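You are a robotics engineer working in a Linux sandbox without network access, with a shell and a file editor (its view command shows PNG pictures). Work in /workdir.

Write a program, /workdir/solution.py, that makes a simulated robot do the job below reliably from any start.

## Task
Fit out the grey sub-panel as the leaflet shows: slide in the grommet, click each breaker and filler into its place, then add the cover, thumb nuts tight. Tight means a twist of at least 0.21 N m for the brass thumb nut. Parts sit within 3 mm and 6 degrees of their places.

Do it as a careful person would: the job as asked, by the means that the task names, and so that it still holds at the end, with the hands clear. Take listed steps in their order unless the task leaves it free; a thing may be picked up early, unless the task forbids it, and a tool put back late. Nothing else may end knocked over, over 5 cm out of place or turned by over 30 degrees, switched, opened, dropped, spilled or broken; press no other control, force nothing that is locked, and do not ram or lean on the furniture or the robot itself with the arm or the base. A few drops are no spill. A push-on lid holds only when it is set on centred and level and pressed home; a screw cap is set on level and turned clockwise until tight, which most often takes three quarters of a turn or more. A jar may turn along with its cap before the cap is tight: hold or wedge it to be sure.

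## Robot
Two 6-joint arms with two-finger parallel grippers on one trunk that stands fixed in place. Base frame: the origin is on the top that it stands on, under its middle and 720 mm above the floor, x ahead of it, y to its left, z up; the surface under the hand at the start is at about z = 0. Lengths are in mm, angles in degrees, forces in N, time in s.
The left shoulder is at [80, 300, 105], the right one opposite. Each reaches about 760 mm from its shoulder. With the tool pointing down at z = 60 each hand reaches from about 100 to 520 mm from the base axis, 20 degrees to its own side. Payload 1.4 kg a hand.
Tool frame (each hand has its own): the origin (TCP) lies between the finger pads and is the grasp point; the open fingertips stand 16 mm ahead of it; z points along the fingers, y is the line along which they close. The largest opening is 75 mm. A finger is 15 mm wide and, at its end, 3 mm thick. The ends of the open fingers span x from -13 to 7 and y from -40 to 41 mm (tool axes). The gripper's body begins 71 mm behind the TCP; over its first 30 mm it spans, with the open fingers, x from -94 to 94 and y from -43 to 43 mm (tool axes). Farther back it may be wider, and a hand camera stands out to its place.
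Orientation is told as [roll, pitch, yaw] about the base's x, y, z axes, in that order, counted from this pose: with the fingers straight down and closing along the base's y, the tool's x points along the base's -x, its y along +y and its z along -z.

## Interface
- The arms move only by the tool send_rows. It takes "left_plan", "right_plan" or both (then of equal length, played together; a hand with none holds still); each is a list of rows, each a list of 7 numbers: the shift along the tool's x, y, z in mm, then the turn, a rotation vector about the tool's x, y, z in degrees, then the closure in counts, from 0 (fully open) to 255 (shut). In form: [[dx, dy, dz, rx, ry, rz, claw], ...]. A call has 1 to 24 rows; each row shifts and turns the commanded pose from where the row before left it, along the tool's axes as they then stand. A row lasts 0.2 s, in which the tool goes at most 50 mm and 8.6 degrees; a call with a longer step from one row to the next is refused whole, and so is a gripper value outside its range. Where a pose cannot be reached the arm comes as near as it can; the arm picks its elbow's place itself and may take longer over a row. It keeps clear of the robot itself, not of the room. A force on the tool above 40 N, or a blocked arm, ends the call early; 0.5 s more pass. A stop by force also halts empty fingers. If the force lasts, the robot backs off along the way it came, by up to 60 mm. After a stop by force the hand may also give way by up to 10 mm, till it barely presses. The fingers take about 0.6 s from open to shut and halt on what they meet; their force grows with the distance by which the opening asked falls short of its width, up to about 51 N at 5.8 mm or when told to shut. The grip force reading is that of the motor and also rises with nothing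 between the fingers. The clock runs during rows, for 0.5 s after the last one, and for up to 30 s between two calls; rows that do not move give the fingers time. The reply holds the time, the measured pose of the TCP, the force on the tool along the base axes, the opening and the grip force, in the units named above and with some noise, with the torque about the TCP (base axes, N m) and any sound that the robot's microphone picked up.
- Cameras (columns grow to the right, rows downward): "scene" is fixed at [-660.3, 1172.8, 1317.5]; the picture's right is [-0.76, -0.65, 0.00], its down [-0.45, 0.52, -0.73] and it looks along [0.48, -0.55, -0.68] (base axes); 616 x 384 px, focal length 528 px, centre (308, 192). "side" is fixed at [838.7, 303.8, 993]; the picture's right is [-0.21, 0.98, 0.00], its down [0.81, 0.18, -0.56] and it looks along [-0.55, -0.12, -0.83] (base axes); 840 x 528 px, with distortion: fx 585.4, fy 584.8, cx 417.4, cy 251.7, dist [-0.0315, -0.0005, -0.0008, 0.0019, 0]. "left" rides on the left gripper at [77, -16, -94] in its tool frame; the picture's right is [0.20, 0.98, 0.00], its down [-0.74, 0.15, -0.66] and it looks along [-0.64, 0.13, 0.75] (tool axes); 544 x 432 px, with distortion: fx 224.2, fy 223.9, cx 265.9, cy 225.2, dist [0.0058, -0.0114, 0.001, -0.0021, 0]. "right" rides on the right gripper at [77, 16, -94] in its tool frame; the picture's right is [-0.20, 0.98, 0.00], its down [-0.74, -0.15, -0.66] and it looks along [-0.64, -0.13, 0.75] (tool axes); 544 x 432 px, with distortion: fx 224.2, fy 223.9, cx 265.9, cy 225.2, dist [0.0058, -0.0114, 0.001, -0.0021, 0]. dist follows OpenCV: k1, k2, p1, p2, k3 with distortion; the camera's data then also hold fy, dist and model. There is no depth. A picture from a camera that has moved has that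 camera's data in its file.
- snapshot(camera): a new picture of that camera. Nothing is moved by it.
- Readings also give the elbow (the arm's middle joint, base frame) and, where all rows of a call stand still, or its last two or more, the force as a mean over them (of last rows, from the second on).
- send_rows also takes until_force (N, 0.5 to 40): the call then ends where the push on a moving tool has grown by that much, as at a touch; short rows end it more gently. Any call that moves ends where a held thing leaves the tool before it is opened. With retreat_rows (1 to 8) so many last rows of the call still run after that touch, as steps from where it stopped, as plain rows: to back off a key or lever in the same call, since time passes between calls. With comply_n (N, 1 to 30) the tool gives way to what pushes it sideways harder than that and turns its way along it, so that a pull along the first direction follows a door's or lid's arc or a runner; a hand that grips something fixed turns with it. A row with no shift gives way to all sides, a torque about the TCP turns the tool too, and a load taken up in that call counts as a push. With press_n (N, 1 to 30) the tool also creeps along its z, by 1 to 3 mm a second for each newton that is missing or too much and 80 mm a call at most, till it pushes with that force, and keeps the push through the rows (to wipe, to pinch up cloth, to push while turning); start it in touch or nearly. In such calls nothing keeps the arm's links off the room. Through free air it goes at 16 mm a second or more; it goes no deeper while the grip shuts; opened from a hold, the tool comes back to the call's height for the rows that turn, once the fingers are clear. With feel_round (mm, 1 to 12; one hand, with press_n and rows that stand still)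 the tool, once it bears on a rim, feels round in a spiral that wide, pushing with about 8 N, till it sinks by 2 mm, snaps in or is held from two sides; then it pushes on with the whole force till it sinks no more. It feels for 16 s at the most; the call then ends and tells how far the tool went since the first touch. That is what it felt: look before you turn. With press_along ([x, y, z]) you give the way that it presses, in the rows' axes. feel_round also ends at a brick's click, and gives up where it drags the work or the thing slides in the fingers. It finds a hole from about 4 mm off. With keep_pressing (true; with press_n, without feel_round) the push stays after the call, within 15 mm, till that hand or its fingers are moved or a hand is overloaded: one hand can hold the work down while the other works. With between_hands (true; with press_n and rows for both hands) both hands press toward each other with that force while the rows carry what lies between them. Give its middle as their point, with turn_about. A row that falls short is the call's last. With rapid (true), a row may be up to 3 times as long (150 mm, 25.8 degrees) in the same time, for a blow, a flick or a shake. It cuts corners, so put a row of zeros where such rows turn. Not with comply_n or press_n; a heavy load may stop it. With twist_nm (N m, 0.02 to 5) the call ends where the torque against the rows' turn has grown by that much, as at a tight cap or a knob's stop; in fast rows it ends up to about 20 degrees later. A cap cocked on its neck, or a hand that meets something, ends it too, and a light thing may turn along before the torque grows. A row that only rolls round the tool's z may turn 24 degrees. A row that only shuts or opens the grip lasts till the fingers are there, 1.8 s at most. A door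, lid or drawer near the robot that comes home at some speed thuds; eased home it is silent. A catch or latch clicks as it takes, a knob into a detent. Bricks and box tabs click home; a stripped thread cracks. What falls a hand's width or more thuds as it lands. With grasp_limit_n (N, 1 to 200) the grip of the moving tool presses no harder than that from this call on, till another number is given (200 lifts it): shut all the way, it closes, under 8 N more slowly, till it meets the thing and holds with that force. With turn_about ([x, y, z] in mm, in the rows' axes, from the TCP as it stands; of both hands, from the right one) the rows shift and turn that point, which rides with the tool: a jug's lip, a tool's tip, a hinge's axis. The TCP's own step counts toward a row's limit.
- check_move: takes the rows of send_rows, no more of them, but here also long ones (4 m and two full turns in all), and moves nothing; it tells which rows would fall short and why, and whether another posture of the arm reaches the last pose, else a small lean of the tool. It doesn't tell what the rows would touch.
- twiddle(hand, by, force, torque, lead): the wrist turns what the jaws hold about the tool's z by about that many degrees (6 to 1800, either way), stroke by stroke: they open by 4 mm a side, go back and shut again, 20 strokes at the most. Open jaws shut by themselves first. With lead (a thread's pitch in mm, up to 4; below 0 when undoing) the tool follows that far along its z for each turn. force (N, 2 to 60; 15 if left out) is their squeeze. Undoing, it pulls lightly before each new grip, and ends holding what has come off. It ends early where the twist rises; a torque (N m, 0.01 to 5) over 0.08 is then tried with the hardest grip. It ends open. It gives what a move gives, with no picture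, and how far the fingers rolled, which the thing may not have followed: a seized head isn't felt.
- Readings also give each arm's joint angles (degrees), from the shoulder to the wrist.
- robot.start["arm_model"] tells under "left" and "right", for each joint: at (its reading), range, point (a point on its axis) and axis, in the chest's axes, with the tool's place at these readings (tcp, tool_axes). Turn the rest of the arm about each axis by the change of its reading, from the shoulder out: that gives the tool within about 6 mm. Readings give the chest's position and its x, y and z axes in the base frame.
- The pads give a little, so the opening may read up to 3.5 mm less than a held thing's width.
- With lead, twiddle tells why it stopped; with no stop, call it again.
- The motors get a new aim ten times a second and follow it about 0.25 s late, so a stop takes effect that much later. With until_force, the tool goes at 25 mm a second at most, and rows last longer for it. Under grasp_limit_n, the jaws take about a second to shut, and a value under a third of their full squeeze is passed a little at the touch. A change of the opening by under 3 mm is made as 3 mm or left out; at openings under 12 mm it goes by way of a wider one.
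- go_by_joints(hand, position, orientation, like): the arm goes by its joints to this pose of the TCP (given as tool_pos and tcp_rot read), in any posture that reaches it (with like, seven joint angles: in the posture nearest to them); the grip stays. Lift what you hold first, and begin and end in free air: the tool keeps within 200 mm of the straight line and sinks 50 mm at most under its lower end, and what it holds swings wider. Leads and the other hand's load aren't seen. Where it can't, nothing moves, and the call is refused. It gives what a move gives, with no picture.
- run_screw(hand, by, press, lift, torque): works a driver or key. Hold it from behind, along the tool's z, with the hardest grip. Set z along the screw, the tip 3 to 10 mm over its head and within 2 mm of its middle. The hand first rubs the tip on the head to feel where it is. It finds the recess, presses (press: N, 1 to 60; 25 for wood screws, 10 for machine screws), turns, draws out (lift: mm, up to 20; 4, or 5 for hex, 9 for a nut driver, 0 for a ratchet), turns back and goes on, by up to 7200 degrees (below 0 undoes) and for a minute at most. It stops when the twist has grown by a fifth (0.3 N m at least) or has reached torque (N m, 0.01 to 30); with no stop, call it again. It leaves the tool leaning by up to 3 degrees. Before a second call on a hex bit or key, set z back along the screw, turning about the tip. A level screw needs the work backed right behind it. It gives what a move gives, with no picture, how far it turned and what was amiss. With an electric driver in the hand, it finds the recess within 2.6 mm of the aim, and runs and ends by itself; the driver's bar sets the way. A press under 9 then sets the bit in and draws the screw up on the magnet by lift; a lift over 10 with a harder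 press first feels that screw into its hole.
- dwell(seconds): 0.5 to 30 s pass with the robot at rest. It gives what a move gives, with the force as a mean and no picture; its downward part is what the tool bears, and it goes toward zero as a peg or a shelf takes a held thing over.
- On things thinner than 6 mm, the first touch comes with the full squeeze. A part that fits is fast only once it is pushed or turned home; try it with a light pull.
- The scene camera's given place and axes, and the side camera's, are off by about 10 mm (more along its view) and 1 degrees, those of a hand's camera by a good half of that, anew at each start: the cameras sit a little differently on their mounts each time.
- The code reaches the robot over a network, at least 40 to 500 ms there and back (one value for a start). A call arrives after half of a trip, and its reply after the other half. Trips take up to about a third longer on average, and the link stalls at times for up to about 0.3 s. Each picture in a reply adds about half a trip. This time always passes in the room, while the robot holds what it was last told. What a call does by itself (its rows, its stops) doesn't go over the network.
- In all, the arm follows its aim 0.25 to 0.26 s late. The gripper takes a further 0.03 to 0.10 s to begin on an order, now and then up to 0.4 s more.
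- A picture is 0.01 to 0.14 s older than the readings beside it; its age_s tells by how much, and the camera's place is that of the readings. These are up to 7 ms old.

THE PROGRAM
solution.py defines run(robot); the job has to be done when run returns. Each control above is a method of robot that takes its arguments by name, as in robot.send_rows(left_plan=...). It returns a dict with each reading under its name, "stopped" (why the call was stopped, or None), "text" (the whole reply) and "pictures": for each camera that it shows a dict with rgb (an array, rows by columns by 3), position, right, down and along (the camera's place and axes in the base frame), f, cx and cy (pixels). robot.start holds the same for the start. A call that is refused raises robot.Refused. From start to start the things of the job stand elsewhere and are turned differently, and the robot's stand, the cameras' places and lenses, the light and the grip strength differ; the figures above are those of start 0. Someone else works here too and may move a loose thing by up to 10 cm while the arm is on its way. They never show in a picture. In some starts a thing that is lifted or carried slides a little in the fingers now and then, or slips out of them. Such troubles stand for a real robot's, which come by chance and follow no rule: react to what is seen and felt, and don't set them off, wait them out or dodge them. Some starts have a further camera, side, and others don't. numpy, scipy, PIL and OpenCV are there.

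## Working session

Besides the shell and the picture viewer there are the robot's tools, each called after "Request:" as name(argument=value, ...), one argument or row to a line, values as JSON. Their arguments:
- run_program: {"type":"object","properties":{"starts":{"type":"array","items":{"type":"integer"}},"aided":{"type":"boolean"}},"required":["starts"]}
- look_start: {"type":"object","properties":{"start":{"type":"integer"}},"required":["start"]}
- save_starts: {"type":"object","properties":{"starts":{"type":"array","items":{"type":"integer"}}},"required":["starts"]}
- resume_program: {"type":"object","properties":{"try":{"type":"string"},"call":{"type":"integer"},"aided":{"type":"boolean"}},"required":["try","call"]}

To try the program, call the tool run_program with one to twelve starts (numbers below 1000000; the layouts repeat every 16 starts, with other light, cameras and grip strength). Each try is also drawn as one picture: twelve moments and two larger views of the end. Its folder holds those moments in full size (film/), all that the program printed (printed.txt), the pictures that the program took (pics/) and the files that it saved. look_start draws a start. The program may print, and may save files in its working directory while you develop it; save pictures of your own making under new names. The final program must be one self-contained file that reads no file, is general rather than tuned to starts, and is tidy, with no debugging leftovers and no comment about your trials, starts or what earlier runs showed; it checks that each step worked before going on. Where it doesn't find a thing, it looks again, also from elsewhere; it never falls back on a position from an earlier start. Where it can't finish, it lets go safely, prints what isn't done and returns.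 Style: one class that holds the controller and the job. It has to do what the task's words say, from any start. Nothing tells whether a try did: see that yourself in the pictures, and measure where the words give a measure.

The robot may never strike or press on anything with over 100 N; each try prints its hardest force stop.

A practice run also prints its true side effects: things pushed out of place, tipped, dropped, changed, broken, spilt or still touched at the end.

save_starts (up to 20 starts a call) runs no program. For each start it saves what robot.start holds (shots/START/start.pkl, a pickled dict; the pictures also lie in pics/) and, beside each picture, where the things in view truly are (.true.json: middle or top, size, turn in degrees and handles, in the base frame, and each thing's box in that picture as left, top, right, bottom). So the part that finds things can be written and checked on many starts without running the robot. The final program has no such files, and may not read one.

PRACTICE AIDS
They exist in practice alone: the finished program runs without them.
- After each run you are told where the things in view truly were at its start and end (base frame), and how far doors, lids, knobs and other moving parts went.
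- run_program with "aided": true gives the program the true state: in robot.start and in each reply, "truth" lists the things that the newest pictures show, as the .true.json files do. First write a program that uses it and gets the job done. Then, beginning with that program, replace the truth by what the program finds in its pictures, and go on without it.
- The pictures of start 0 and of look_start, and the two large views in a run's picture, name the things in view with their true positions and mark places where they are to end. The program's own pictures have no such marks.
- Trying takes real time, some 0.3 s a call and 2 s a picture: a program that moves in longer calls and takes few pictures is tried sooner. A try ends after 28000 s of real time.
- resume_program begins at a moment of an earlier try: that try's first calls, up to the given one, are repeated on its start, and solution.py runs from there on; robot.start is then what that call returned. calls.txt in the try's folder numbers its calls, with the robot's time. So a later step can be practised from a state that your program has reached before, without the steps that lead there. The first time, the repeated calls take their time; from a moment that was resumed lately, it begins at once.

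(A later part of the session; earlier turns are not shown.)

View /workdir/v/c1031.png

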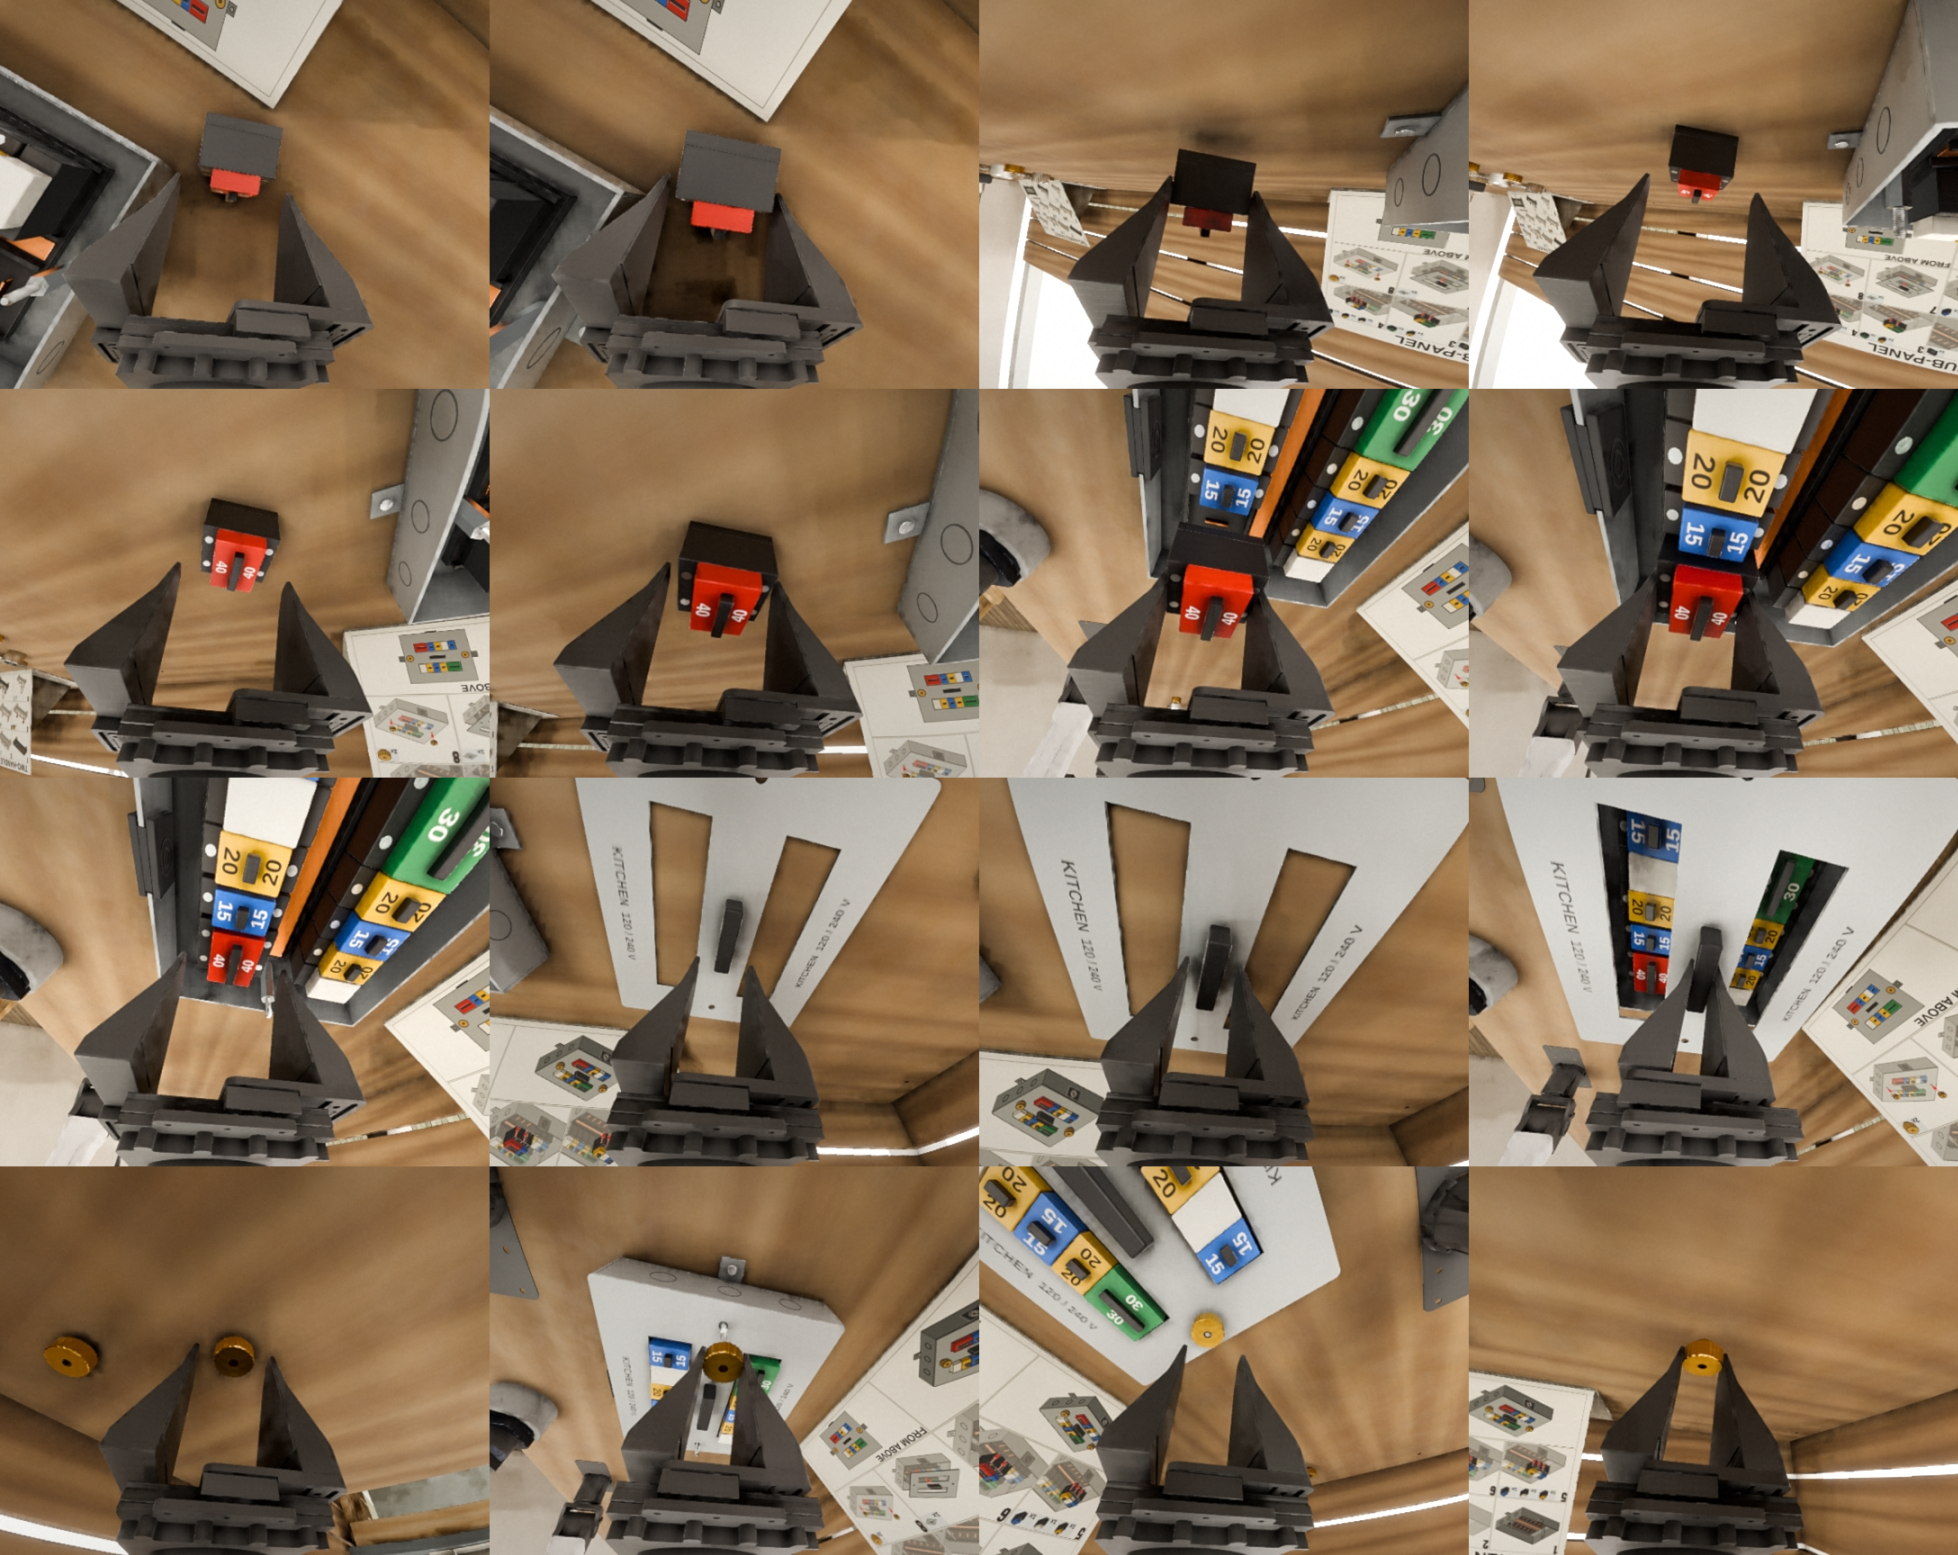

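View /workdir/v/c1032.png

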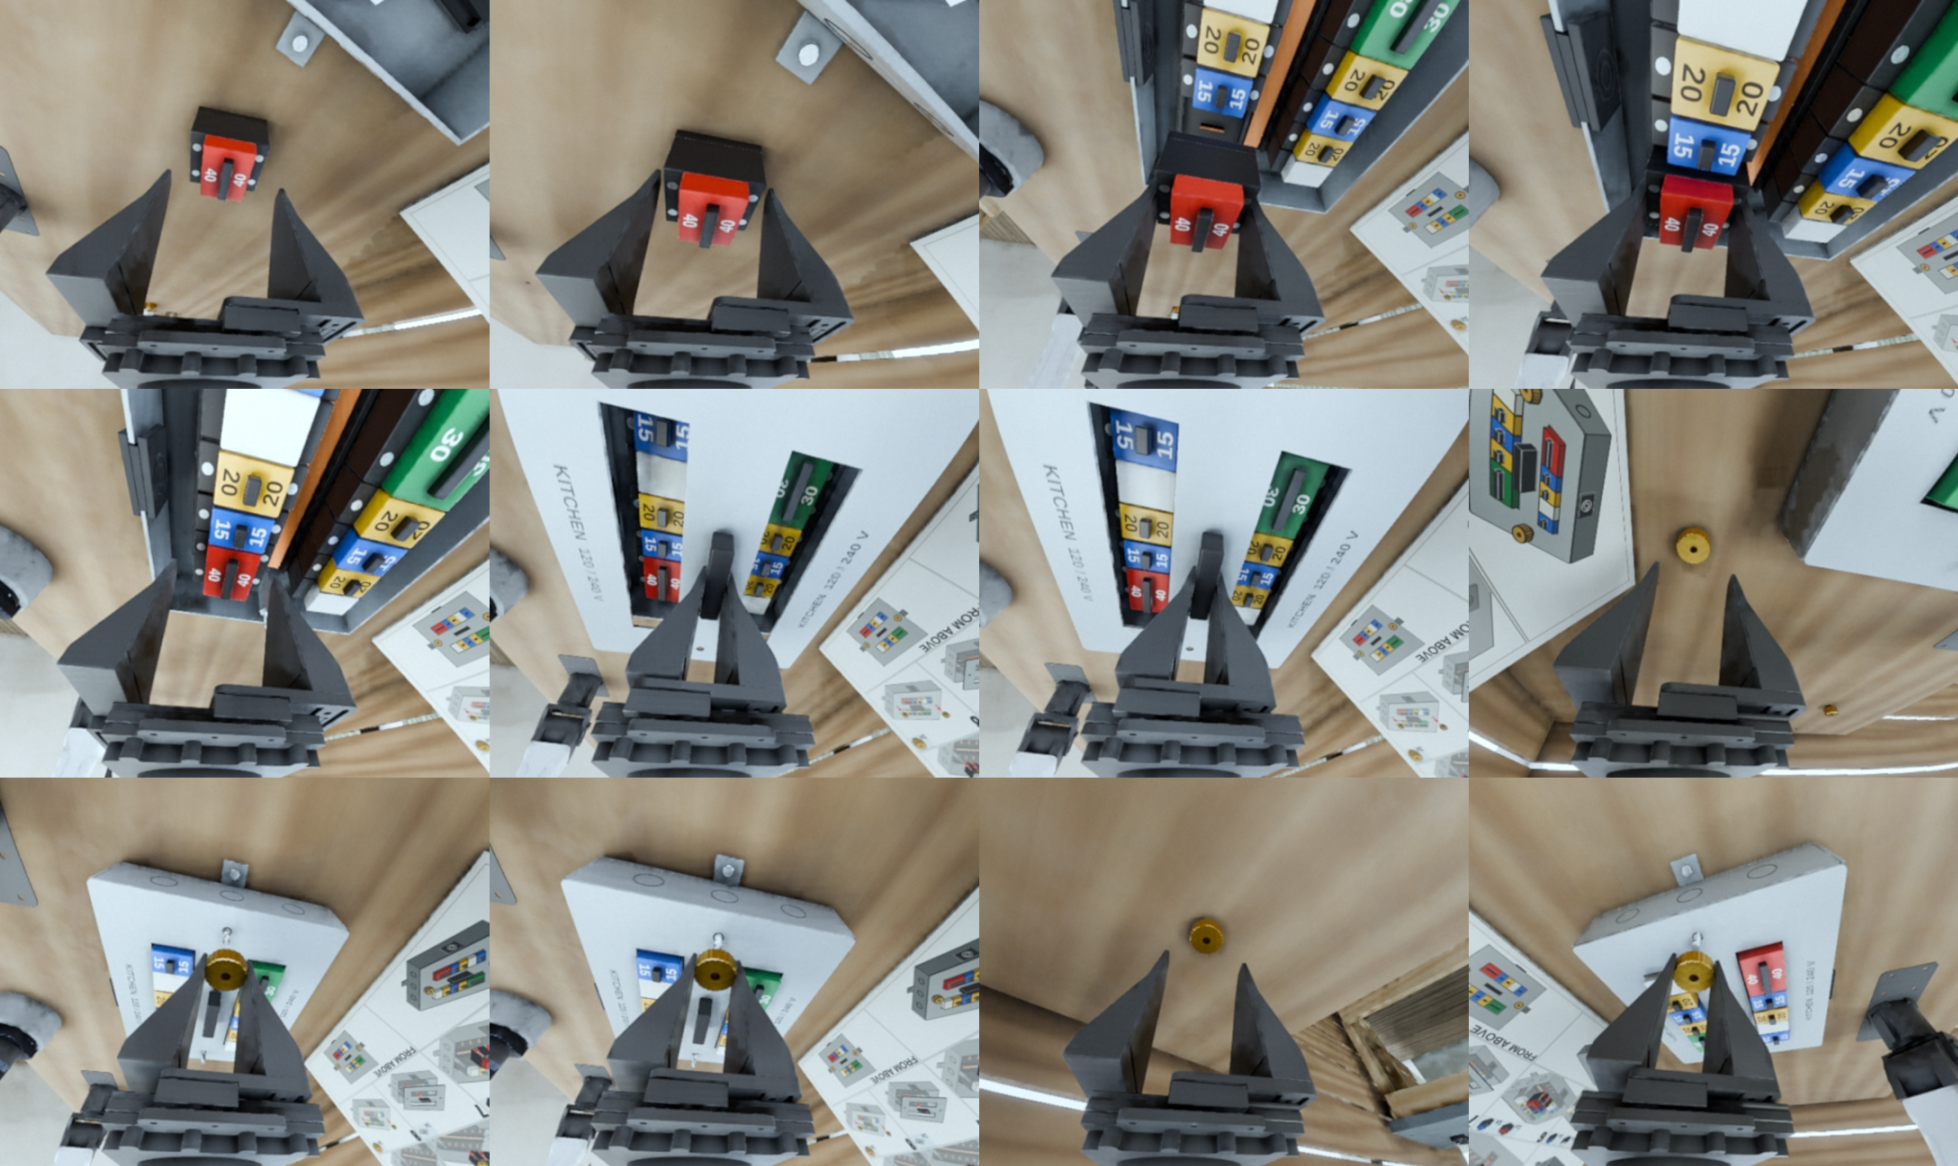

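```bash
cd /workdir && ls runs | sed 's/.*_start//' | sort -n | uniq | tr '\n' ' '; echo; grep -nE "truth|open\(|imwrite|pickle|np\.save|TODO|debug|start [0-9]|trial" solution.py | head; grep -c "^class " solution.py; wc -l solution.py
```

```text
6 144 145 146 147 148 149 150 151 152 153 154 155 156 157 166 172 177 182 184 185 188 189 191 194 197 198 199 201 204 207 208 209 211 220 223 239 1008 1009 1010 1011 1012 1013 1014 1015 1017 1019 1020 1022 1024 1025 1026 1027 1028 1029 1030 1031 1032 1034 1036 1039 
652:    """Seek the pose at which the edges best meet the blurred picture's, by rounds of random trials."""
681:    trials = np.c_[spot + random.normal(size=(160, 2)) * scale[:2], random.uniform(-swing, swing, 160)]
683:        poses = shift(*trials[:, :2].T) @ turn(Z, trials[:, 2]) @ rest
686:        trials = np.r_[trials[best], random.choice(trials[best], 70) + random.normal(size=(70, 3)) * shrink * scale * (1, 1, swing / 180)]
828:def stray_trials(clues, kind, surface, last, reach, random):
852:    trials = stray_trials(clues, kind, surface, last, reach, random)[:, None]
854:        parts = np.array_split(trials.reshape(-1, 4, 4), 1 + trials.size // 8000)
855:        scores = np.concatenate([(1, 2, 0) @ weigh(clues, surface, part, step < 1.5) for part in parts]).reshape(len(trials), -1)
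856:        scores -= (norm(trials[..., :2, 3] - last[:2, 3]) / 120) ** 2
858:        poses, scores = trials[best, scores[best].argmax(1)], scores[best].max(1)
1
2180 solution.py
```

Request:
run_program(
  starts=[2057,2059,2061,2062,2064,2066,2069,2071,2073,2075,2077,2078],
)

```text
start 2057: the program ran to its end; ended at 1989 s after 1055 calls; force stops 0; side effects: none; picture: runs/046_start2057/film.png
truly, at the start (base frame, mm): black cable grommet middle [62.0, 67.0, 17.0], turned 104.0 degrees; grey panel cover middle [293.0, 64.0, 13.0], turned -12.0 degrees; green double breaker middle [434.0, -438.0, 25.0], turned 66.0 degrees; yellow single breaker middle [388.0, -634.0, 12.0], turned -16.0 degrees; blue single breaker middle [365.0, -545.0, 12.0], turned 88.0 degrees; yellow single breaker middle [143.0, -279.0, 31.0], turned -175.0 degrees; white blank filler middle [535.0, -615.0, 12.0], turned -115.0 degrees; blue single breaker middle [100.0, -497.0, 12.0], turned -113.0 degrees; white blank filler middle [228.0, -558.0, 12.0], turned -101.0 degrees; yellow single breaker middle [67.0, -640.0, 12.0], turned -81.0 degrees; blue single breaker middle [341.0, -435.0, 12.0], turned -13.0 degrees; red double breaker middle [298.0, -652.0, 25.0], turned 62.0 degrees; brass thumb nut middle [239.0, 288.0, 9.0], turned 55.0 degrees; brass thumb nut middle [507.0, 9.0, 9.0], turned -165.0 degrees
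truly, at the end (base frame, mm): black cable grommet middle [188.0, -260.0, 39.0], turned -90.0 degrees; grey panel cover middle [295.0, -261.0, 69.0], turned 90.0 degrees; green double breaker middle [340.0, -209.0, 45.0], turned 90.0 degrees; yellow single breaker middle [340.0, -298.0, 45.0], turned -90.0 degrees; blue single breaker middle [340.0, -272.0, 45.0], turned 90.0 degrees; yellow single breaker middle [250.0, -247.0, 45.0], turned 90.0 degrees; white blank filler middle [250.0, -222.0, 41.0], turned 90.0 degrees; blue single breaker middle [250.0, -272.0, 45.0], turned -90.0 degrees; white blank filler middle [340.0, -323.0, 41.0], turned 90.0 degrees; yellow single breaker middle [340.0, -247.0, 45.0], turned 90.0 degrees; blue single breaker middle [249.0, -197.0, 45.0], turned 90.0 degrees; red double breaker middle [251.0, -311.0, 45.0], turned 91.0 degrees; brass thumb nut middle [295.0, -363.0, 68.0], turned 70.0 degrees; brass thumb nut middle [295.0, -157.0, 68.0], turned -112.0 degrees
A nut is tight, at 0.39 N m.
A nut is tight, at 0.43 N m.

start 2059: the program ran to its end; ended at 1844 s after 1030 calls; force stops 0; side effects: none; picture: runs/046_start2059/film.png
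truly, at the start (base frame, mm): black cable grommet middle [420.0, 264.0, 17.0], turned 162.0 degrees; grey panel cover middle [285.0, 58.0, 13.0], turned -157.0 degrees; green double breaker middle [473.0, -394.0, 25.0], turned -52.0 degrees; yellow single breaker middle [323.0, -769.0, 12.0], turned -14.0 degrees; blue single breaker middle [528.0, -559.0, 12.0], turned -4.0 degrees; yellow single breaker middle [446.0, -494.0, 12.0], turned 177.0 degrees; white blank filler middle [358.0, -671.0, 12.0], turned -141.0 degrees; blue single breaker middle [153.0, -460.0, 12.0], turned -152.0 degrees; white blank filler middle [303.0, -546.0, 12.0], turned -126.0 degrees; yellow single breaker middle [94.0, -589.0, 12.0], turned -154.0 degrees; blue single breaker middle [264.0, -681.0, 12.0], turned 93.0 degrees; red double breaker middle [392.0, -588.0, 31.0], turned -88.0 degrees; brass thumb nut middle [294.0, 277.0, 9.0], turned 64.0 degrees; brass thumb nut middle [147.0, 299.0, 9.0], turned -153.0 degrees
truly, at the end (base frame, mm): black cable grommet middle [188.0, -260.0, 39.0], turned 90.0 degrees; grey panel cover middle [295.0, -260.0, 69.0], turned -89.0 degrees; green double breaker middle [340.0, -209.0, 45.0], turned -90.0 degrees; yellow single breaker middle [250.0, -247.0, 45.0], turned 90.0 degrees; blue single breaker middle [250.0, -272.0, 45.0], turned 90.0 degrees; yellow single breaker middle [340.0, -246.0, 45.0], turned -90.0 degrees; white blank filler middle [250.0, -222.0, 41.0], turned -90.0 degrees; blue single breaker middle [340.0, -271.0, 45.0], turned 90.0 degrees; white blank filler middle [340.0, -323.0, 41.0], turned 90.0 degrees; yellow single breaker middle [340.0, -298.0, 45.0], turned -90.0 degrees; blue single breaker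 middle [250.0, -196.0, 45.0], turned 90.0 degrees; red double breaker middle [250.0, -311.0, 45.0], turned -89.0 degrees; brass thumb nut middle [295.0, -157.0, 68.0], turned 30.0 degrees; brass thumb nut middle [295.0, -363.0, 68.0], turned -6.0 degrees
Trouble: the cover has slipped out of the fingers.
A nut is tight, at 0.37 N m.
Trouble: the nut has slipped out of the fingers.
A nut is tight, at 0.39 N m.

start 2061: the program ran to its end; ended at 1909 s after 1095 calls; force stops 0; side effects: none; picture: runs/046_start2061/film.png
truly, at the start (base frame, mm): black cable grommet middle [319.0, 695.0, 17.0], turned 154.0 degrees; grey panel cover middle [310.0, 425.0, 13.0], turned 0.0 degrees; green double breaker middle [105.0, 99.0, 25.0], turned -110.0 degrees; yellow single breaker middle [340.0, -197.0, 12.0], turned 162.0 degrees; blue single breaker middle [466.0, 107.0, 12.0], turned -2.0 degrees; yellow single breaker middle [171.0, -93.0, 12.0], turned -127.0 degrees; white blank filler middle [374.0, -301.0, 12.0], turned -68.0 degrees; blue single breaker middle [238.0, -362.0, 12.0], turned -155.0 degrees; white blank filler middle [352.0, -67.0, 12.0], turned 2.0 degrees; yellow single breaker middle [66.0, -146.0, 12.0], turned 23.0 degrees; blue single breaker middle [461.0, -60.0, 12.0], turned -121.0 degrees; red double breaker middle [462.0, -198.0, 25.0], turned -45.0 degrees; brass thumb nut middle [385.0, 284.0, 9.0], turned -85.0 degrees; brass thumb nut middle [406.0, 591.0, 9.0], turned -64.0 degrees; leaflet middle [620.0, 136.0, 133.0], turned -90.0 degrees
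truly, at the end (base frame, mm): grey panel cover middle [296.0, 140.0, 69.0], turned -90.0 degrees; green double breaker middle [339.0, 191.0, 45.0], turned -90.0 degrees; yellow single breaker middle [340.0, 153.0, 45.0], turned -90.0 degrees; blue single breaker middle [250.0, 128.0, 45.0], turned -90.0 degrees; yellow single breaker middle [339.0, 103.0, 45.0], turned -90.0 degrees; white blank filler middle [250.0, 179.0, 42.0], turned -90.0 degrees; blue single breaker middle [250.0, 204.0, 45.0], turned -90.0 degrees; white blank filler middle [340.0, 76.0, 42.0], turned 90.0 degrees; yellow single breaker middle [250.0, 153.0, 45.0], turned -90.0 degrees; blue single breaker middle [340.0, 128.0, 45.0], turned -89.0 degrees; red double breaker middle [250.0, 89.0, 45.0], turned -90.0 degrees; brass thumb nut middle [295.0, 243.0, 68.0], turned 95.0 degrees; brass thumb nut middle [295.0, 37.0, 68.0], turned -120.0 degrees; handle dome middle [245.0, -805.0, 16.0], turned -90.0 degrees
Trouble: the blue has slipped out of the fingers.
Trouble: the blue has slipped out of the fingers.
Trouble: the blue has slipped out of the fingers.
A nut is tight, at 0.40 N m.
A nut is tight, at 0.43 N m.

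start 2062: the program ran to its end; ended at 2474 s after 1224 calls; force stops 0; side effects: none; picture: runs/046_start2062/film.png
truly, at the start (base frame, mm): black cable grommet middle [503.0, 632.0, 17.0], turned -11.0 degrees; grey panel cover middle [274.0, 449.0, 13.0], turned -170.0 degrees; green double breaker middle [471.0, -51.0, 25.0], turned -10.0 degrees; yellow single breaker middle [355.0, -71.0, 12.0], turned 89.0 degrees; blue single breaker middle [141.0, 53.0, 12.0], turned 31.0 degrees; yellow single breaker middle [470.0, -157.0, 12.0], turned -173.0 degrees; white blank filler middle [380.0, -183.0, 12.0], turned 92.0 degrees; blue single breaker middle [133.0, -89.0, 12.0], turned -145.0 degrees; white blank filler middle [211.0, -337.0, 12.0], turned 126.0 degrees; yellow single breaker middle [455.0, 78.0, 12.0], turned -67.0 degrees; blue single breaker middle [430.0, -305.0, 12.0], turned -165.0 degrees; red double breaker middle [283.0, -190.0, 25.0], turned 123.0 degrees; brass thumb nut middle [563.0, 502.0, 9.0], turned 156.0 degrees; brass thumb nut middle [340.0, 624.0, 9.0], turned -61.0 degrees; leaflet middle [621.0, 142.0, 133.0], turned -90.0 degrees
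truly, at the end (base frame, mm): black cable grommet middle [188.0, 140.0, 39.0], turned -90.0 degrees; grey panel cover middle [294.0, 141.0, 69.0], turned 90.0 degrees; green double breaker middle [340.0, 192.0, 45.0], turned 90.0 degrees; yellow single breaker middle [339.0, 154.0, 45.0], turned 90.0 degrees; blue single breaker middle [250.0, 128.0, 45.0], turned -90.0 degrees; yellow single breaker middle [250.0, 154.0, 45.0], turned 90.0 degrees; white blank filler middle [340.0, 77.0, 42.0], turned 90.0 degrees; blue single breaker middle [340.0, 128.0, 45.0], turned -90.0 degrees; white blank filler middle [250.0, 179.0, 41.0], turned -90.0 degrees; yellow single breaker middle [340.0, 102.0, 45.0], turned -90.0 degrees; blue single breaker middle [250.0, 204.0, 45.0], turned 90.0 degrees; red double breaker middle [250.0, 90.0, 45.0], turned 90.0 degrees; brass thumb nut middle [295.0, 37.0, 68.0], turned 23.0 degrees; brass thumb nut middle [295.0, 243.0, 68.0], turned -90.0 degrees; handle dome middle [245.0, -805.0, 16.0], turned -90.0 degrees; handle dome middle [330.0, -805.0, 16.0], turned -90.0 degrees
Trouble: the blue is not where it was.
Trouble: the blue is not where it was.
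Trouble: the right hand has met something.
Trouble: the blue has slipped out of the fingers.
Trouble: the yellow has slipped out of the fingers.
A nut is tight, at 0.45 N m.
Trouble: the nut has slipped out of the fingers.
A nut is tight, at 0.36 N m.

start 2064: the program ran to its end; ended at 2341 s after 1105 calls; force stops 0; side effects: none; picture: runs/046_start2064/film.png
truly, at the start (base frame, mm): black cable grommet middle [161.0, 609.0, 17.0], turned 90.0 degrees; grey panel cover middle [289.0, 421.0, 13.0], turned 7.0 degrees; green double breaker middle [449.0, 169.0, 25.0], turned -121.0 degrees; yellow single breaker middle [396.0, -35.0, 12.0], turned 110.0 degrees; blue single breaker middle [514.0, -158.0, 12.0], turned 167.0 degrees; yellow single breaker middle [127.0, -11.0, 12.0], turned 150.0 degrees; white blank filler middle [133.0, -126.0, 12.0], turned 40.0 degrees; blue single breaker middle [400.0, -186.0, 12.0], turned 41.0 degrees; white blank filler middle [286.0, -271.0, 12.0], turned -174.0 degrees; yellow single breaker middle [276.0, -114.0, 12.0], turned 156.0 degrees; blue single breaker middle [115.0, 126.0, 12.0], turned 104.0 degrees; red double breaker middle [234.0, -368.0, 25.0], turned 114.0 degrees; brass thumb nut middle [536.0, 489.0, 9.0], turned -58.0 degrees; brass thumb nut middle [509.0, 405.0, 9.0], turned -110.0 degrees; leaflet middle [609.0, 141.0, 133.0], turned -91.0 degrees
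truly, at the end (base frame, mm): black cable grommet middle [188.0, 140.0, 39.0], turned -91.0 degrees; grey panel cover middle [294.0, 141.0, 69.0], turned -90.0 degrees; green double breaker middle [340.0, 191.0, 45.0], turned 90.0 degrees; yellow single breaker middle [340.0, 102.0, 45.0], turned -90.0 degrees; blue single breaker middle [340.0, 128.0, 45.0], turned -90.0 degrees; yellow single breaker middle [250.0, 154.0, 45.0], turned -90.0 degrees; white blank filler middle [340.0, 77.0, 42.0], turned -90.0 degrees; blue single breaker middle [250.0, 128.0, 45.0], turned -90.0 degrees; white blank filler middle [250.0, 179.0, 42.0], turned 90.0 degrees; yellow single breaker middle [339.0, 153.0, 45.0], turned -91.0 degrees; blue single breaker middle [250.0, 204.0, 45.0], turned -90.0 degrees; red double breaker middle [250.0, 89.0, 45.0], turned 90.0 degrees; brass thumb nut middle [295.0, 243.0, 68.0], turned -82.0 degrees; brass thumb nut middle [295.0, 37.0, 68.0], turned -5.0 degrees; handle dome middle [245.0, -805.0, 16.0], turned -90.0 degrees
Trouble: the white is not where it was.
Trouble: the white has slipped out of the fingers.
A nut is tight, at 0.38 N m.
Trouble: the nut is not where it was.
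A nut is tight, at 0.37 N m.

start 2066: the program ran to its end; ended at 1932 s after 1017 calls; force stops 1, the hardest at 42 N; side effects: none; picture: runs/046_start2066/film.png
truly, at the start (base frame, mm): black cable grommet middle [421.0, 754.0, 17.0], turned -121.0 degrees; grey panel cover middle [134.0, 620.0, 13.0], turned 146.0 degrees; green double breaker middle [229.0, 152.0, 25.0], turned 119.0 degrees; yellow single breaker middle [431.0, 102.0, 12.0], turned -65.0 degrees; blue single breaker middle [374.0, 201.0, 31.0], turned 91.0 degrees; yellow single breaker middle [76.0, -84.0, 12.0], turned -23.0 degrees; white blank filler middle [216.0, 56.0, 12.0], turned -43.0 degrees; blue single breaker middle [341.0, 83.0, 12.0], turned 80.0 degrees; white blank filler middle [212.0, -45.0, 12.0], turned -93.0 degrees; yellow single breaker middle [297.0, -57.0, 12.0], turned -154.0 degrees; blue single breaker middle [419.0, -21.0, 12.0], turned 111.0 degrees; red double breaker middle [-3.0, 150.0, 25.0], turned 131.0 degrees; brass thumb nut middle [333.0, 799.0, 9.0], turned -54.0 degrees; brass thumb nut middle [259.0, 855.0, 9.0], turned 177.0 degrees; leaflet middle [604.0, 241.0, 133.0], turned -89.0 degrees; handle dome middle [330.0, -605.0, 16.0], turned -90.0 degrees
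truly, at the end (base frame, mm): black cable grommet middle [188.0, 340.0, 39.0], turned -90.0 degrees; grey panel cover middle [294.0, 340.0, 69.0], turned 90.0 degrees; green double breaker middle [340.0, 391.0, 45.0], turned 89.0 degrees; yellow single breaker middle [340.0, 303.0, 45.0], turned -90.0 degrees; blue single breaker middle [340.0, 328.0, 46.0], turned 90.0 degrees; yellow single breaker middle [250.0, 353.0, 45.0], turned -90.0 degrees; white blank filler middle [340.0, 277.0, 42.0], turned 90.0 degrees; blue single breaker middle [250.0, 403.0, 45.0], turned 90.0 degrees; white blank filler middle [250.0, 378.0, 41.0], turned 90.0 degrees; yellow single breaker middle [340.0, 353.0, 45.0], turned -90.0 degrees; blue single breaker middle [250.0, 328.0, 45.0], turned 90.0 degrees; red double breaker middle [250.0, 289.0, 45.0], turned -90.0 degrees; brass thumb nut middle [295.0, 443.0, 68.0], turned 55.0 degrees; brass thumb nut middle [295.0, 237.0, 68.0], turned -93.0 degrees; handle dome middle [245.0, -605.0, 16.0], turned -90.0 degrees; handle dome middle [330.0, -605.0, 16.0], turned -90.0 degrees
Trouble: the blue is not where it was.
A nut is tight, at 0.40 N m.
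A nut is tight, at 0.43 N m.

start 2069: the program ran to its end; ended at 1810 s after 985 calls; force stops 0; side effects: none; picture: runs/046_start2069/film.png
truly, at the start (base frame, mm): black cable grommet middle [299.0, 269.0, 17.0], turned -88.0 degrees; grey panel cover middle [327.0, 62.0, 13.0], turned 2.0 degrees; green double breaker middle [337.0, -738.0, 25.0], turned 72.0 degrees; yellow single breaker middle [388.0, -548.0, 12.0], turned -89.0 degrees; blue single breaker middle [42.0, -512.0, 12.0], turned -136.0 degrees; yellow single breaker middle [218.0, -535.0, 12.0], turned -130.0 degrees; white blank filler middle [393.0, -432.0, 12.0], turned 103.0 degrees; blue single breaker middle [200.0, -768.0, 12.0], turned 130.0 degrees; white blank filler middle [194.0, -631.0, 12.0], turned -95.0 degrees; yellow single breaker middle [327.0, -645.0, 12.0], turned 150.0 degrees; blue single breaker middle [168.0, -404.0, 12.0], turned 5.0 degrees; red double breaker middle [517.0, -550.0, 25.0], turned -38.0 degrees; brass thumb nut middle [104.0, -76.0, 9.0], turned -25.0 degrees; brass thumb nut middle [463.0, 238.0, 9.0], turned -66.0 degrees; leaflet middle [620.0, -271.0, 133.0], turned -89.0 degrees
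truly, at the end (base frame, mm): black cable grommet middle [189.0, -260.0, 39.0], turned -90.0 degrees; grey panel cover middle [295.0, -261.0, 69.0], turned 90.0 degrees; green double breaker middle [340.0, -209.0, 45.0], turned -90.0 degrees; yellow single breaker middle [250.0, -247.0, 45.0], turned 90.0 degrees; blue single breaker middle [250.0, -196.0, 45.0], turned 90.0 degrees; yellow single breaker middle [339.0, -247.0, 45.0], turned 89.0 degrees; white blank filler middle [250.0, -221.0, 42.0], turned 90.0 degrees; blue single breaker middle [340.0, -272.0, 45.0], turned 90.0 degrees; white blank filler middle [340.0, -323.0, 41.0], turned 90.0 degrees; yellow single breaker middle [340.0, -298.0, 45.0], turned 90.0 degrees; blue single breaker middle [250.0, -272.0, 45.0], turned -90.0 degrees; red double breaker middle [250.0, -311.0, 45.0], turned 90.0 degrees; brass thumb nut middle [295.0, -157.0, 68.0], turned -71.0 degrees; brass thumb nut middle [295.0, -363.0, 68.0], turned 175.0 degrees
A nut is tight, at 0.40 N m.
A nut is tight, at 0.40 N m.

start 2071: the program ran to its end; ended at 1870 s after 989 calls; force stops 0; side effects: none; picture: runs/046_start2071/film.png
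truly, at the start (base frame, mm): black cable grommet middle [127.0, 450.0, 17.0], turned -139.0 degrees; grey panel cover middle [355.0, 440.0, 13.0], turned -5.0 degrees; green double breaker middle [432.0, -201.0, 25.0], turned 170.0 degrees; yellow single breaker middle [16.0, -118.0, 12.0], turned -34.0 degrees; blue single breaker middle [107.0, 118.0, 12.0], turned 25.0 degrees; yellow single breaker middle [108.0, -70.0, 12.0], turned 9.0 degrees; white blank filler middle [265.0, -84.0, 12.0], turned -1.0 degrees; blue single breaker middle [161.0, -313.0, 12.0], turned 2.0 degrees; white blank filler middle [398.0, -315.0, 12.0], turned 5.0 degrees; yellow single breaker middle [232.0, -188.0, 12.0], turned 28.0 degrees; blue single breaker middle [437.0, 104.0, 12.0], turned 98.0 degrees; red double breaker middle [437.0, -29.0, 25.0], turned -150.0 degrees; brass thumb nut middle [277.0, 636.0, 9.0], turned -167.0 degrees; brass thumb nut middle [341.0, 731.0, 9.0], turned -138.0 degrees; leaflet middle [609.0, 172.0, 133.0], turned -92.0 degrees
truly, at the end (base frame, mm): black cable grommet middle [189.0, 140.0, 39.0], turned 90.0 degrees; grey panel cover middle [295.0, 140.0, 69.0], turned -90.0 degrees; green double breaker middle [340.0, 192.0, 45.0], turned -90.0 degrees; yellow single breaker middle [250.0, 154.0, 45.0], turned -90.0 degrees; blue single breaker middle [339.0, 128.0, 45.0], turned 90.0 degrees; yellow single breaker middle [340.0, 102.0, 45.0], turned -90.0 degrees; white blank filler middle [340.0, 77.0, 41.0], turned -90.0 degrees; blue single breaker middle [250.0, 128.0, 45.0], turned -90.0 degrees; white blank filler middle [250.0, 179.0, 42.0], turned -90.0 degrees; yellow single breaker middle [340.0, 153.0, 45.0],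 turned -90.0 degrees; blue single breaker middle [250.0, 204.0, 45.0], turned -90.0 degrees; red double breaker middle [250.0, 89.0, 45.0], turned 90.0 degrees; brass thumb nut middle [295.0, 243.0, 68.0], turned 141.0 degrees; brass thumb nut middle [295.0, 37.0, 68.0], turned 87.0 degrees; handle dome middle [245.0, -805.0, 16.0], turned -90.0 degrees
Trouble: the blue has slipped out of the fingers.
A nut is tight, at 0.37 N m.
A nut is tight, at 0.38 N m.

start 2073: the program ran to its end; ended at 1896 s after 1080 calls; force stops 0; side effects: none; picture: runs/046_start2073/film.png
truly, at the start (base frame, mm): black cable grommet middle [62.0, 67.0, 17.0], turned 104.0 degrees; grey panel cover middle [293.0, 64.0, 13.0], turned -12.0 degrees; green double breaker middle [434.0, -438.0, 25.0], turned 66.0 degrees; yellow single breaker middle [388.0, -634.0, 12.0], turned -16.0 degrees; blue single breaker middle [365.0, -545.0, 12.0], turned 88.0 degrees; yellow single breaker middle [143.0, -279.0, 31.0], turned -175.0 degrees; white blank filler middle [535.0, -615.0, 12.0], turned -115.0 degrees; blue single breaker middle [100.0, -497.0, 12.0], turned -113.0 degrees; white blank filler middle [228.0, -558.0, 12.0], turned -101.0 degrees; yellow single breaker middle [67.0, -640.0, 12.0], turned -81.0 degrees; blue single breaker middle [341.0, -435.0, 12.0], turned -13.0 degrees; red double breaker middle [298.0, -652.0, 25.0], turned 62.0 degrees; brass thumb nut middle [239.0, 288.0, 9.0], turned 55.0 degrees; brass thumb nut middle [507.0, 9.0, 9.0], turned -165.0 degrees
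truly, at the end (base frame, mm): black cable grommet middle [188.0, -259.0, 39.0], turned -90.0 degrees; grey panel cover middle [295.0, -260.0, 69.0], turned 90.0 degrees; green double breaker middle [340.0, -209.0, 45.0], turned 90.0 degrees; yellow single breaker middle [340.0, -298.0, 45.0], turned -90.0 degrees; blue single breaker middle [340.0, -273.0, 45.0], turned 89.0 degrees; yellow single breaker middle [250.0, -247.0, 45.0], turned 90.0 degrees; white blank filler middle [250.0, -222.0, 41.0], turned -90.0 degrees; blue single breaker middle [250.0, -196.0, 45.0], turned 90.0 degrees; white blank filler middle [340.0, -323.0, 41.0], turned 90.0 degrees; yellow single breaker middle [340.0, -247.0, 45.0], turned 90.0 degrees; blue single breaker middle [250.0, -273.0, 45.0], turned 90.0 degrees; red double breaker middle [250.0, -311.0, 45.0], turned 90.0 degrees; brass thumb nut middle [295.0, -363.0, 68.0], turned -97.0 degrees; brass thumb nut middle [295.0, -157.0, 68.0], turned 31.0 degrees
Trouble: the green is not where it was.
Trouble: the white has slipped out of the fingers.
Trouble: the blue has slipped out of the fingers.
Trouble: the nut has slipped out of the fingers.
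A nut is tight, at 0.42 N m.
A nut is tight, at 0.39 N m.

start 2075: the program ran to its end; ended at 1740 s after 969 calls; force stops 1, the hardest at 42 N; side effects: none; picture: runs/046_start2075/film.png
truly, at the start (base frame, mm): black cable grommet middle [420.0, 264.0, 17.0], turned 162.0 degrees; grey panel cover middle [285.0, 58.0, 13.0], turned -157.0 degrees; green double breaker middle [473.0, -394.0, 25.0], turned -52.0 degrees; yellow single breaker middle [323.0, -769.0, 12.0], turned -14.0 degrees; blue single breaker middle [528.0, -559.0, 12.0], turned -4.0 degrees; yellow single breaker middle [446.0, -494.0, 12.0], turned 177.0 degrees; white blank filler middle [358.0, -671.0, 12.0], turned -141.0 degrees; blue single breaker middle [153.0, -460.0, 12.0], turned -152.0 degrees; white blank filler middle [303.0, -546.0, 12.0], turned -126.0 degrees; yellow single breaker middle [94.0, -589.0, 12.0], turned -154.0 degrees; blue single breaker middle [264.0, -681.0, 12.0], turned 93.0 degrees; red double breaker middle [392.0, -588.0, 31.0], turned -88.0 degrees; brass thumb nut middle [294.0, 277.0, 9.0], turned 64.0 degrees; brass thumb nut middle [147.0, 299.0, 9.0], turned -153.0 degrees
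truly, at the end (base frame, mm): black cable grommet middle [188.0, -260.0, 39.0], turned 90.0 degrees; grey panel cover middle [296.0, -261.0, 69.0], turned -90.0 degrees; green double breaker middle [340.0, -209.0, 45.0], turned -90.0 degrees; yellow single breaker middle [250.0, -247.0, 45.0], turned 90.0 degrees; blue single breaker middle [250.0, -272.0, 46.0], turned 90.0 degrees; yellow single breaker middle [340.0, -247.0, 45.0], turned -90.0 degrees; white blank filler middle [250.0, -221.0, 42.0], turned 90.0 degrees; blue single breaker middle [340.0, -272.0, 45.0], turned -90.0 degrees; white blank filler middle [340.0, -323.0, 42.0], turned 90.0 degrees; yellow single breaker middle [340.0, -297.0, 45.0], turned -90.0 degrees; blue single breaker middle [250.0, -196.0, 45.0], turned 90.0 degrees; red double breaker middle [250.0, -311.0, 45.0], turned -90.0 degrees; brass thumb nut middle [295.0, -157.0, 68.0], turned 71.0 degrees; brass thumb nut middle [295.0, -363.0, 68.0], turned 82.0 degrees
A nut is tight, at 0.46 N m.
A nut is tight, at 0.42 N m.

start 2077: the program ran to its end; ended at 355 s after 134 calls; force stops 0; side effects: none; picture: runs/046_start2077/film.png
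truly, at the start (base frame, mm): black cable grommet middle [319.0, 695.0, 17.0], turned 154.0 degrees; grey panel cover middle [310.0, 425.0, 13.0], turned 0.0 degrees; green double breaker middle [105.0, 99.0, 25.0], turned -110.0 degrees; yellow single breaker middle [340.0, -197.0, 12.0], turned 162.0 degrees; blue single breaker middle [466.0, 107.0, 12.0], turned -2.0 degrees; yellow single breaker middle [171.0, -93.0, 12.0], turned -127.0 degrees; white blank filler middle [374.0, -301.0, 12.0], turned -68.0 degrees; blue single breaker middle [238.0, -362.0, 12.0], turned -155.0 degrees; white blank filler middle [352.0, -67.0, 12.0], turned 2.0 degrees; yellow single breaker middle [66.0, -146.0, 12.0], turned 23.0 degrees; blue single breaker middle [461.0, -60.0, 12.0], turned -121.0 degrees; red double breaker middle [462.0, -198.0, 25.0], turned -45.0 degrees; brass thumb nut middle [385.0, 284.0, 9.0], turned -85.0 degrees; brass thumb nut middle [406.0, 591.0, 9.0], turned -64.0 degrees; leaflet middle [620.0, 136.0, 133.0], turned -90.0 degrees
truly, at the end (base frame, mm): black cable grommet middle [319.0, 695.0, 17.0], turned 154.0 degrees; grey panel cover middle [310.0, 425.0, 13.0], turned 0.0 degrees; green double breaker middle [105.0, 99.0, 25.0], turned -110.0 degrees; yellow single breaker middle [340.0, -197.0, 12.0], turned 162.0 degrees; blue single breaker middle [466.0, 107.0, 12.0], turned -2.0 degrees; yellow single breaker middle [171.0, -93.0, 12.0], turned -127.0 degrees; white blank filler middle [374.0, -301.0, 12.0], turned -68.0 degrees; blue single breaker middle [238.0, -362.0, 12.0], turned -155.0 degrees; white blank filler middle [352.0, -67.0, 12.0], turned 2.0 degrees; yellow single breaker middle [66.0, -146.0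, 12.0], turned 23.0 degrees; blue single breaker middle [451.0, -222.0, 12.0], turned -152.0 degrees; red double breaker middle [268.0, -146.0, 25.0], turned 131.0 degrees; brass thumb nut middle [385.0, 284.0, 9.0], turned -85.0 degrees; brass thumb nut middle [406.0, 591.0, 9.0], turned -64.0 degrees; handle dome middle [245.0, -805.0, 16.0], turned -90.0 degrees
Trouble: the grommet is not where it was.
Trouble: no way is found to bring a grommet to its place.
Trouble: no way is found to bring a grommet to its place.
Trouble: no way is found to bring a grommet to its place.
Trouble: no way is found to bring a grommet to its place.
Trouble: no way is found to bring a grommet to its place.
Trouble: no way is found to bring a grommet to its place.
Trouble: no way is found to bring a grommet to its place.
Trouble: no way is found to bring a grommet to its place.
Trouble: no way is found to bring a grommet to its place.
Trouble: no way is found to bring a grommet to its place.
Trouble: no way is found to bring a grommet to its place.
Trouble: no way is found to bring a grommet to its place.
Trouble: no way is found to bring a grommet to its place.
Trouble: no way is found to bring a grommet to its place.
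Trouble: no way is found to bring a grommet to its place.
Trouble: no way is found to bring a grommet to its place.
Trouble: no way is found to bring a grommet to its place.
Trouble: no way is found to bring a grommet to its place.
Stopped: no way is found to bring a grommet to its place. Not done: grommet, green, yellow, blue, yellow, white, blue, white, yellow, blue, red, cover, nut, nut, parking the arms

start 2078: the program ran to its end; ended at 1954 s after 1030 calls; force stops 2, the hardest at 42 N; side effects: none; picture: runs/046_start2078/film.png
truly, at the start (base frame, mm): black cable grommet middle [503.0, 632.0, 17.0], turned -11.0 degrees; grey panel cover middle [274.0, 449.0, 13.0], turned -170.0 degrees; green double breaker middle [471.0, -51.0, 25.0], turned -10.0 degrees; yellow single breaker middle [355.0, -71.0, 12.0], turned 89.0 degrees; blue single breaker middle [141.0, 53.0, 12.0], turned 31.0 degrees; yellow single breaker middle [470.0, -157.0, 12.0], turned -173.0 degrees; white blank filler middle [380.0, -183.0, 12.0], turned 92.0 degrees; blue single breaker middle [133.0, -89.0, 12.0], turned -145.0 degrees; white blank filler middle [211.0, -337.0, 12.0], turned 126.0 degrees; yellow single breaker middle [455.0, 78.0, 12.0], turned -67.0 degrees; blue single breaker middle [430.0, -305.0, 12.0], turned -165.0 degrees; red double breaker middle [283.0, -190.0, 25.0], turned 123.0 degrees; brass thumb nut middle [563.0, 502.0, 9.0], turned 156.0 degrees; brass thumb nut middle [340.0, 624.0, 9.0], turned -61.0 degrees; leaflet middle [621.0, 142.0, 133.0], turned -90.0 degrees
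truly, at the end (base frame, mm): black cable grommet middle [188.0, 140.0, 39.0], turned -90.0 degrees; grey panel cover middle [294.0, 141.0, 69.0], turned 90.0 degrees; green double breaker middle [340.0, 191.0, 45.0], turned -90.0 degrees; yellow single breaker middle [340.0, 154.0, 45.0], turned -90.0 degrees; blue single breaker middle [250.0, 128.0, 45.0], turned -90.0 degrees; yellow single breaker middle [250.0, 154.0, 45.0], turned -90.0 degrees; white blank filler middle [340.0, 77.0, 41.0], turned 91.0 degrees; blue single breaker middle [340.0, 129.0, 45.0], turned -90.0 degrees; white blank filler middle [250.0, 179.0, 41.0], turned -90.0 degrees; yellow single breaker middle [340.0, 103.0, 45.0], turned -90.0 degrees; blue single breaker middle [250.0, 204.0, 45.0], turned -90.0 degrees; red double breaker middle [250.0, 88.0, 45.0], turned 90.0 degrees; brass thumb nut middle [295.0, 37.0, 68.0], turned 39.0 degrees; brass thumb nut middle [295.0, 243.0, 68.0], turned -154.0 degrees; handle dome middle [245.0, -805.0, 16.0], turned -90.0 degrees; handle dome middle [330.0, -805.0, 16.0], turned -90.0 degrees
Trouble: the white is not where it was.
Trouble: the white has met something on its way down.
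Trouble: the red is not where it was.
A nut is tight, at 0.41 N m.
A nut is tight, at 0.39 N m.
```

```bash
cd /workdir && cat runs/046_start2077/calls.txt | cut -c1-170 | tail -100; ls runs/046_start2077/pics | grep png | tr '\n' ' '
```

```text
35 94.7 s send_rows
36 100.1 s send_rows
37 102.3 s send_rows
38 102.4 s snapshot
39 108.3 s send_rows
40 113.7 s send_rows
41 115.3 s send_rows
42 115.4 s snapshot
43 121.0 s send_rows
44 121.1 s snapshot
45 125.6 s send_rows
46 125.7 s snapshot
47 131.8 s send_rows
48 133.2 s send_rows
49 133.3 s snapshot
50 137.3 s send_rows
51 137.4 s snapshot
52 141.0 s send_rows
53 141.1 s snapshot
54 146.9 s send_rows
55 150.1 s send_rows
56 153.5 s send_rows
57 153.6 s snapshot
58 158.6 s send_rows
59 158.6 s snapshot
60 163.6 s send_rows
61 163.7 s snapshot
62 168.6 s send_rows
63 168.6 s snapshot
64 176.0 s send_rows
65 176.1 s snapshot
66 177.3 s send_rows
67 179.4 s send_rows
68 179.5 s snapshot
69 180.6 s send_rows
70 181.6 s send_rows
71 182.6 s send_rows
72 184.2 s send_rows
73 185.8 s send_rows
74 187.6 s send_rows
75 193.1 s send_rows
76 195.2 s send_rows
77 195.6 s snapshot
78 197.6 s send_rows
79 198.6 s send_rows
80 200.0 s send_rows
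81 201.0 s send_rows
82 202.4 s send_rows
83 204.5 s send_rows
84 204.5 s snapshot
85 206.3 s send_rows
86 210.9 s send_rows
87 211.0 s snapshot
88 216.7 s send_rows
89 216.8 s snapshot
90 220.4 s send_rows
91 220.5 s snapshot
92 223.9 s send_rows
93 224.0 s snapshot
94 228.2 s send_rows
95 228.3 s snapshot
96 232.2 s send_rows
97 232.3 s snapshot
98 236.2 s send_rows
99 236.3 s snapshot
100 239.3 s send_rows
101 239.4 s snapshot
102 243.1 s send_rows
103 243.2 s snapshot
104 253.3 s send_rows
105 253.4 s snapshot
106 257.3 s send_rows
107 257.4 s snapshot
108 261.4 s send_rows
109 261.5 s snapshot
110 268.1 s send_rows
111 270.1 s send_rows
112 270.1 s snapshot
113 273.9 s send_rows
114 274.0 s snapshot
115 293.0 s send_rows
116 294.0 s send_rows
117 294.1 s snapshot
118 295.3 s send_rows
119 297.6 s send_rows
120 297.7 s snapshot
121 298.7 s send_rows
122 300.1 s send_rows
123 301.8 s send_rows
124 304.8 s send_rows
125 304.8 s snapshot
126 306.5 s send_rows
127 307.5 s send_rows
128 308.9 s send_rows
129 310.3 s send_rows
130 312.5 s send_rows
131 312.5 s snapshot
132 318.3 s send_rows
133 353.7 s send_rows
134 354.7 s send_rows
000_left.png 000_right.png 000_scene.png 000_side.png 001_right.png 002_left.png 004_right.png 010_right.png 014_right.png 018_right.png 021_right.png 024_right.png 027_right.png 034_left.png 038_left.png 041_left.png 044_left.png 047_left.png 053_left.png 059_left.png 061_left.png 064_left.png 068_left.png 070_left.png 073_left.png 078_right.png 081_right.png 083_right.png 086_right.png 088_right.png 092_right.png 102_right.png 110_right.png 113_right.png 116_right.png 118_right.png 120_right.png 123_right.png 125_right.png 127_right.png 129_right.png 132_right.png 134_right.png 137_right.png 139_right.png 142_right.png 145_right.png 149_right.png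 152_right.png 157_right.png 164_right.png 
```

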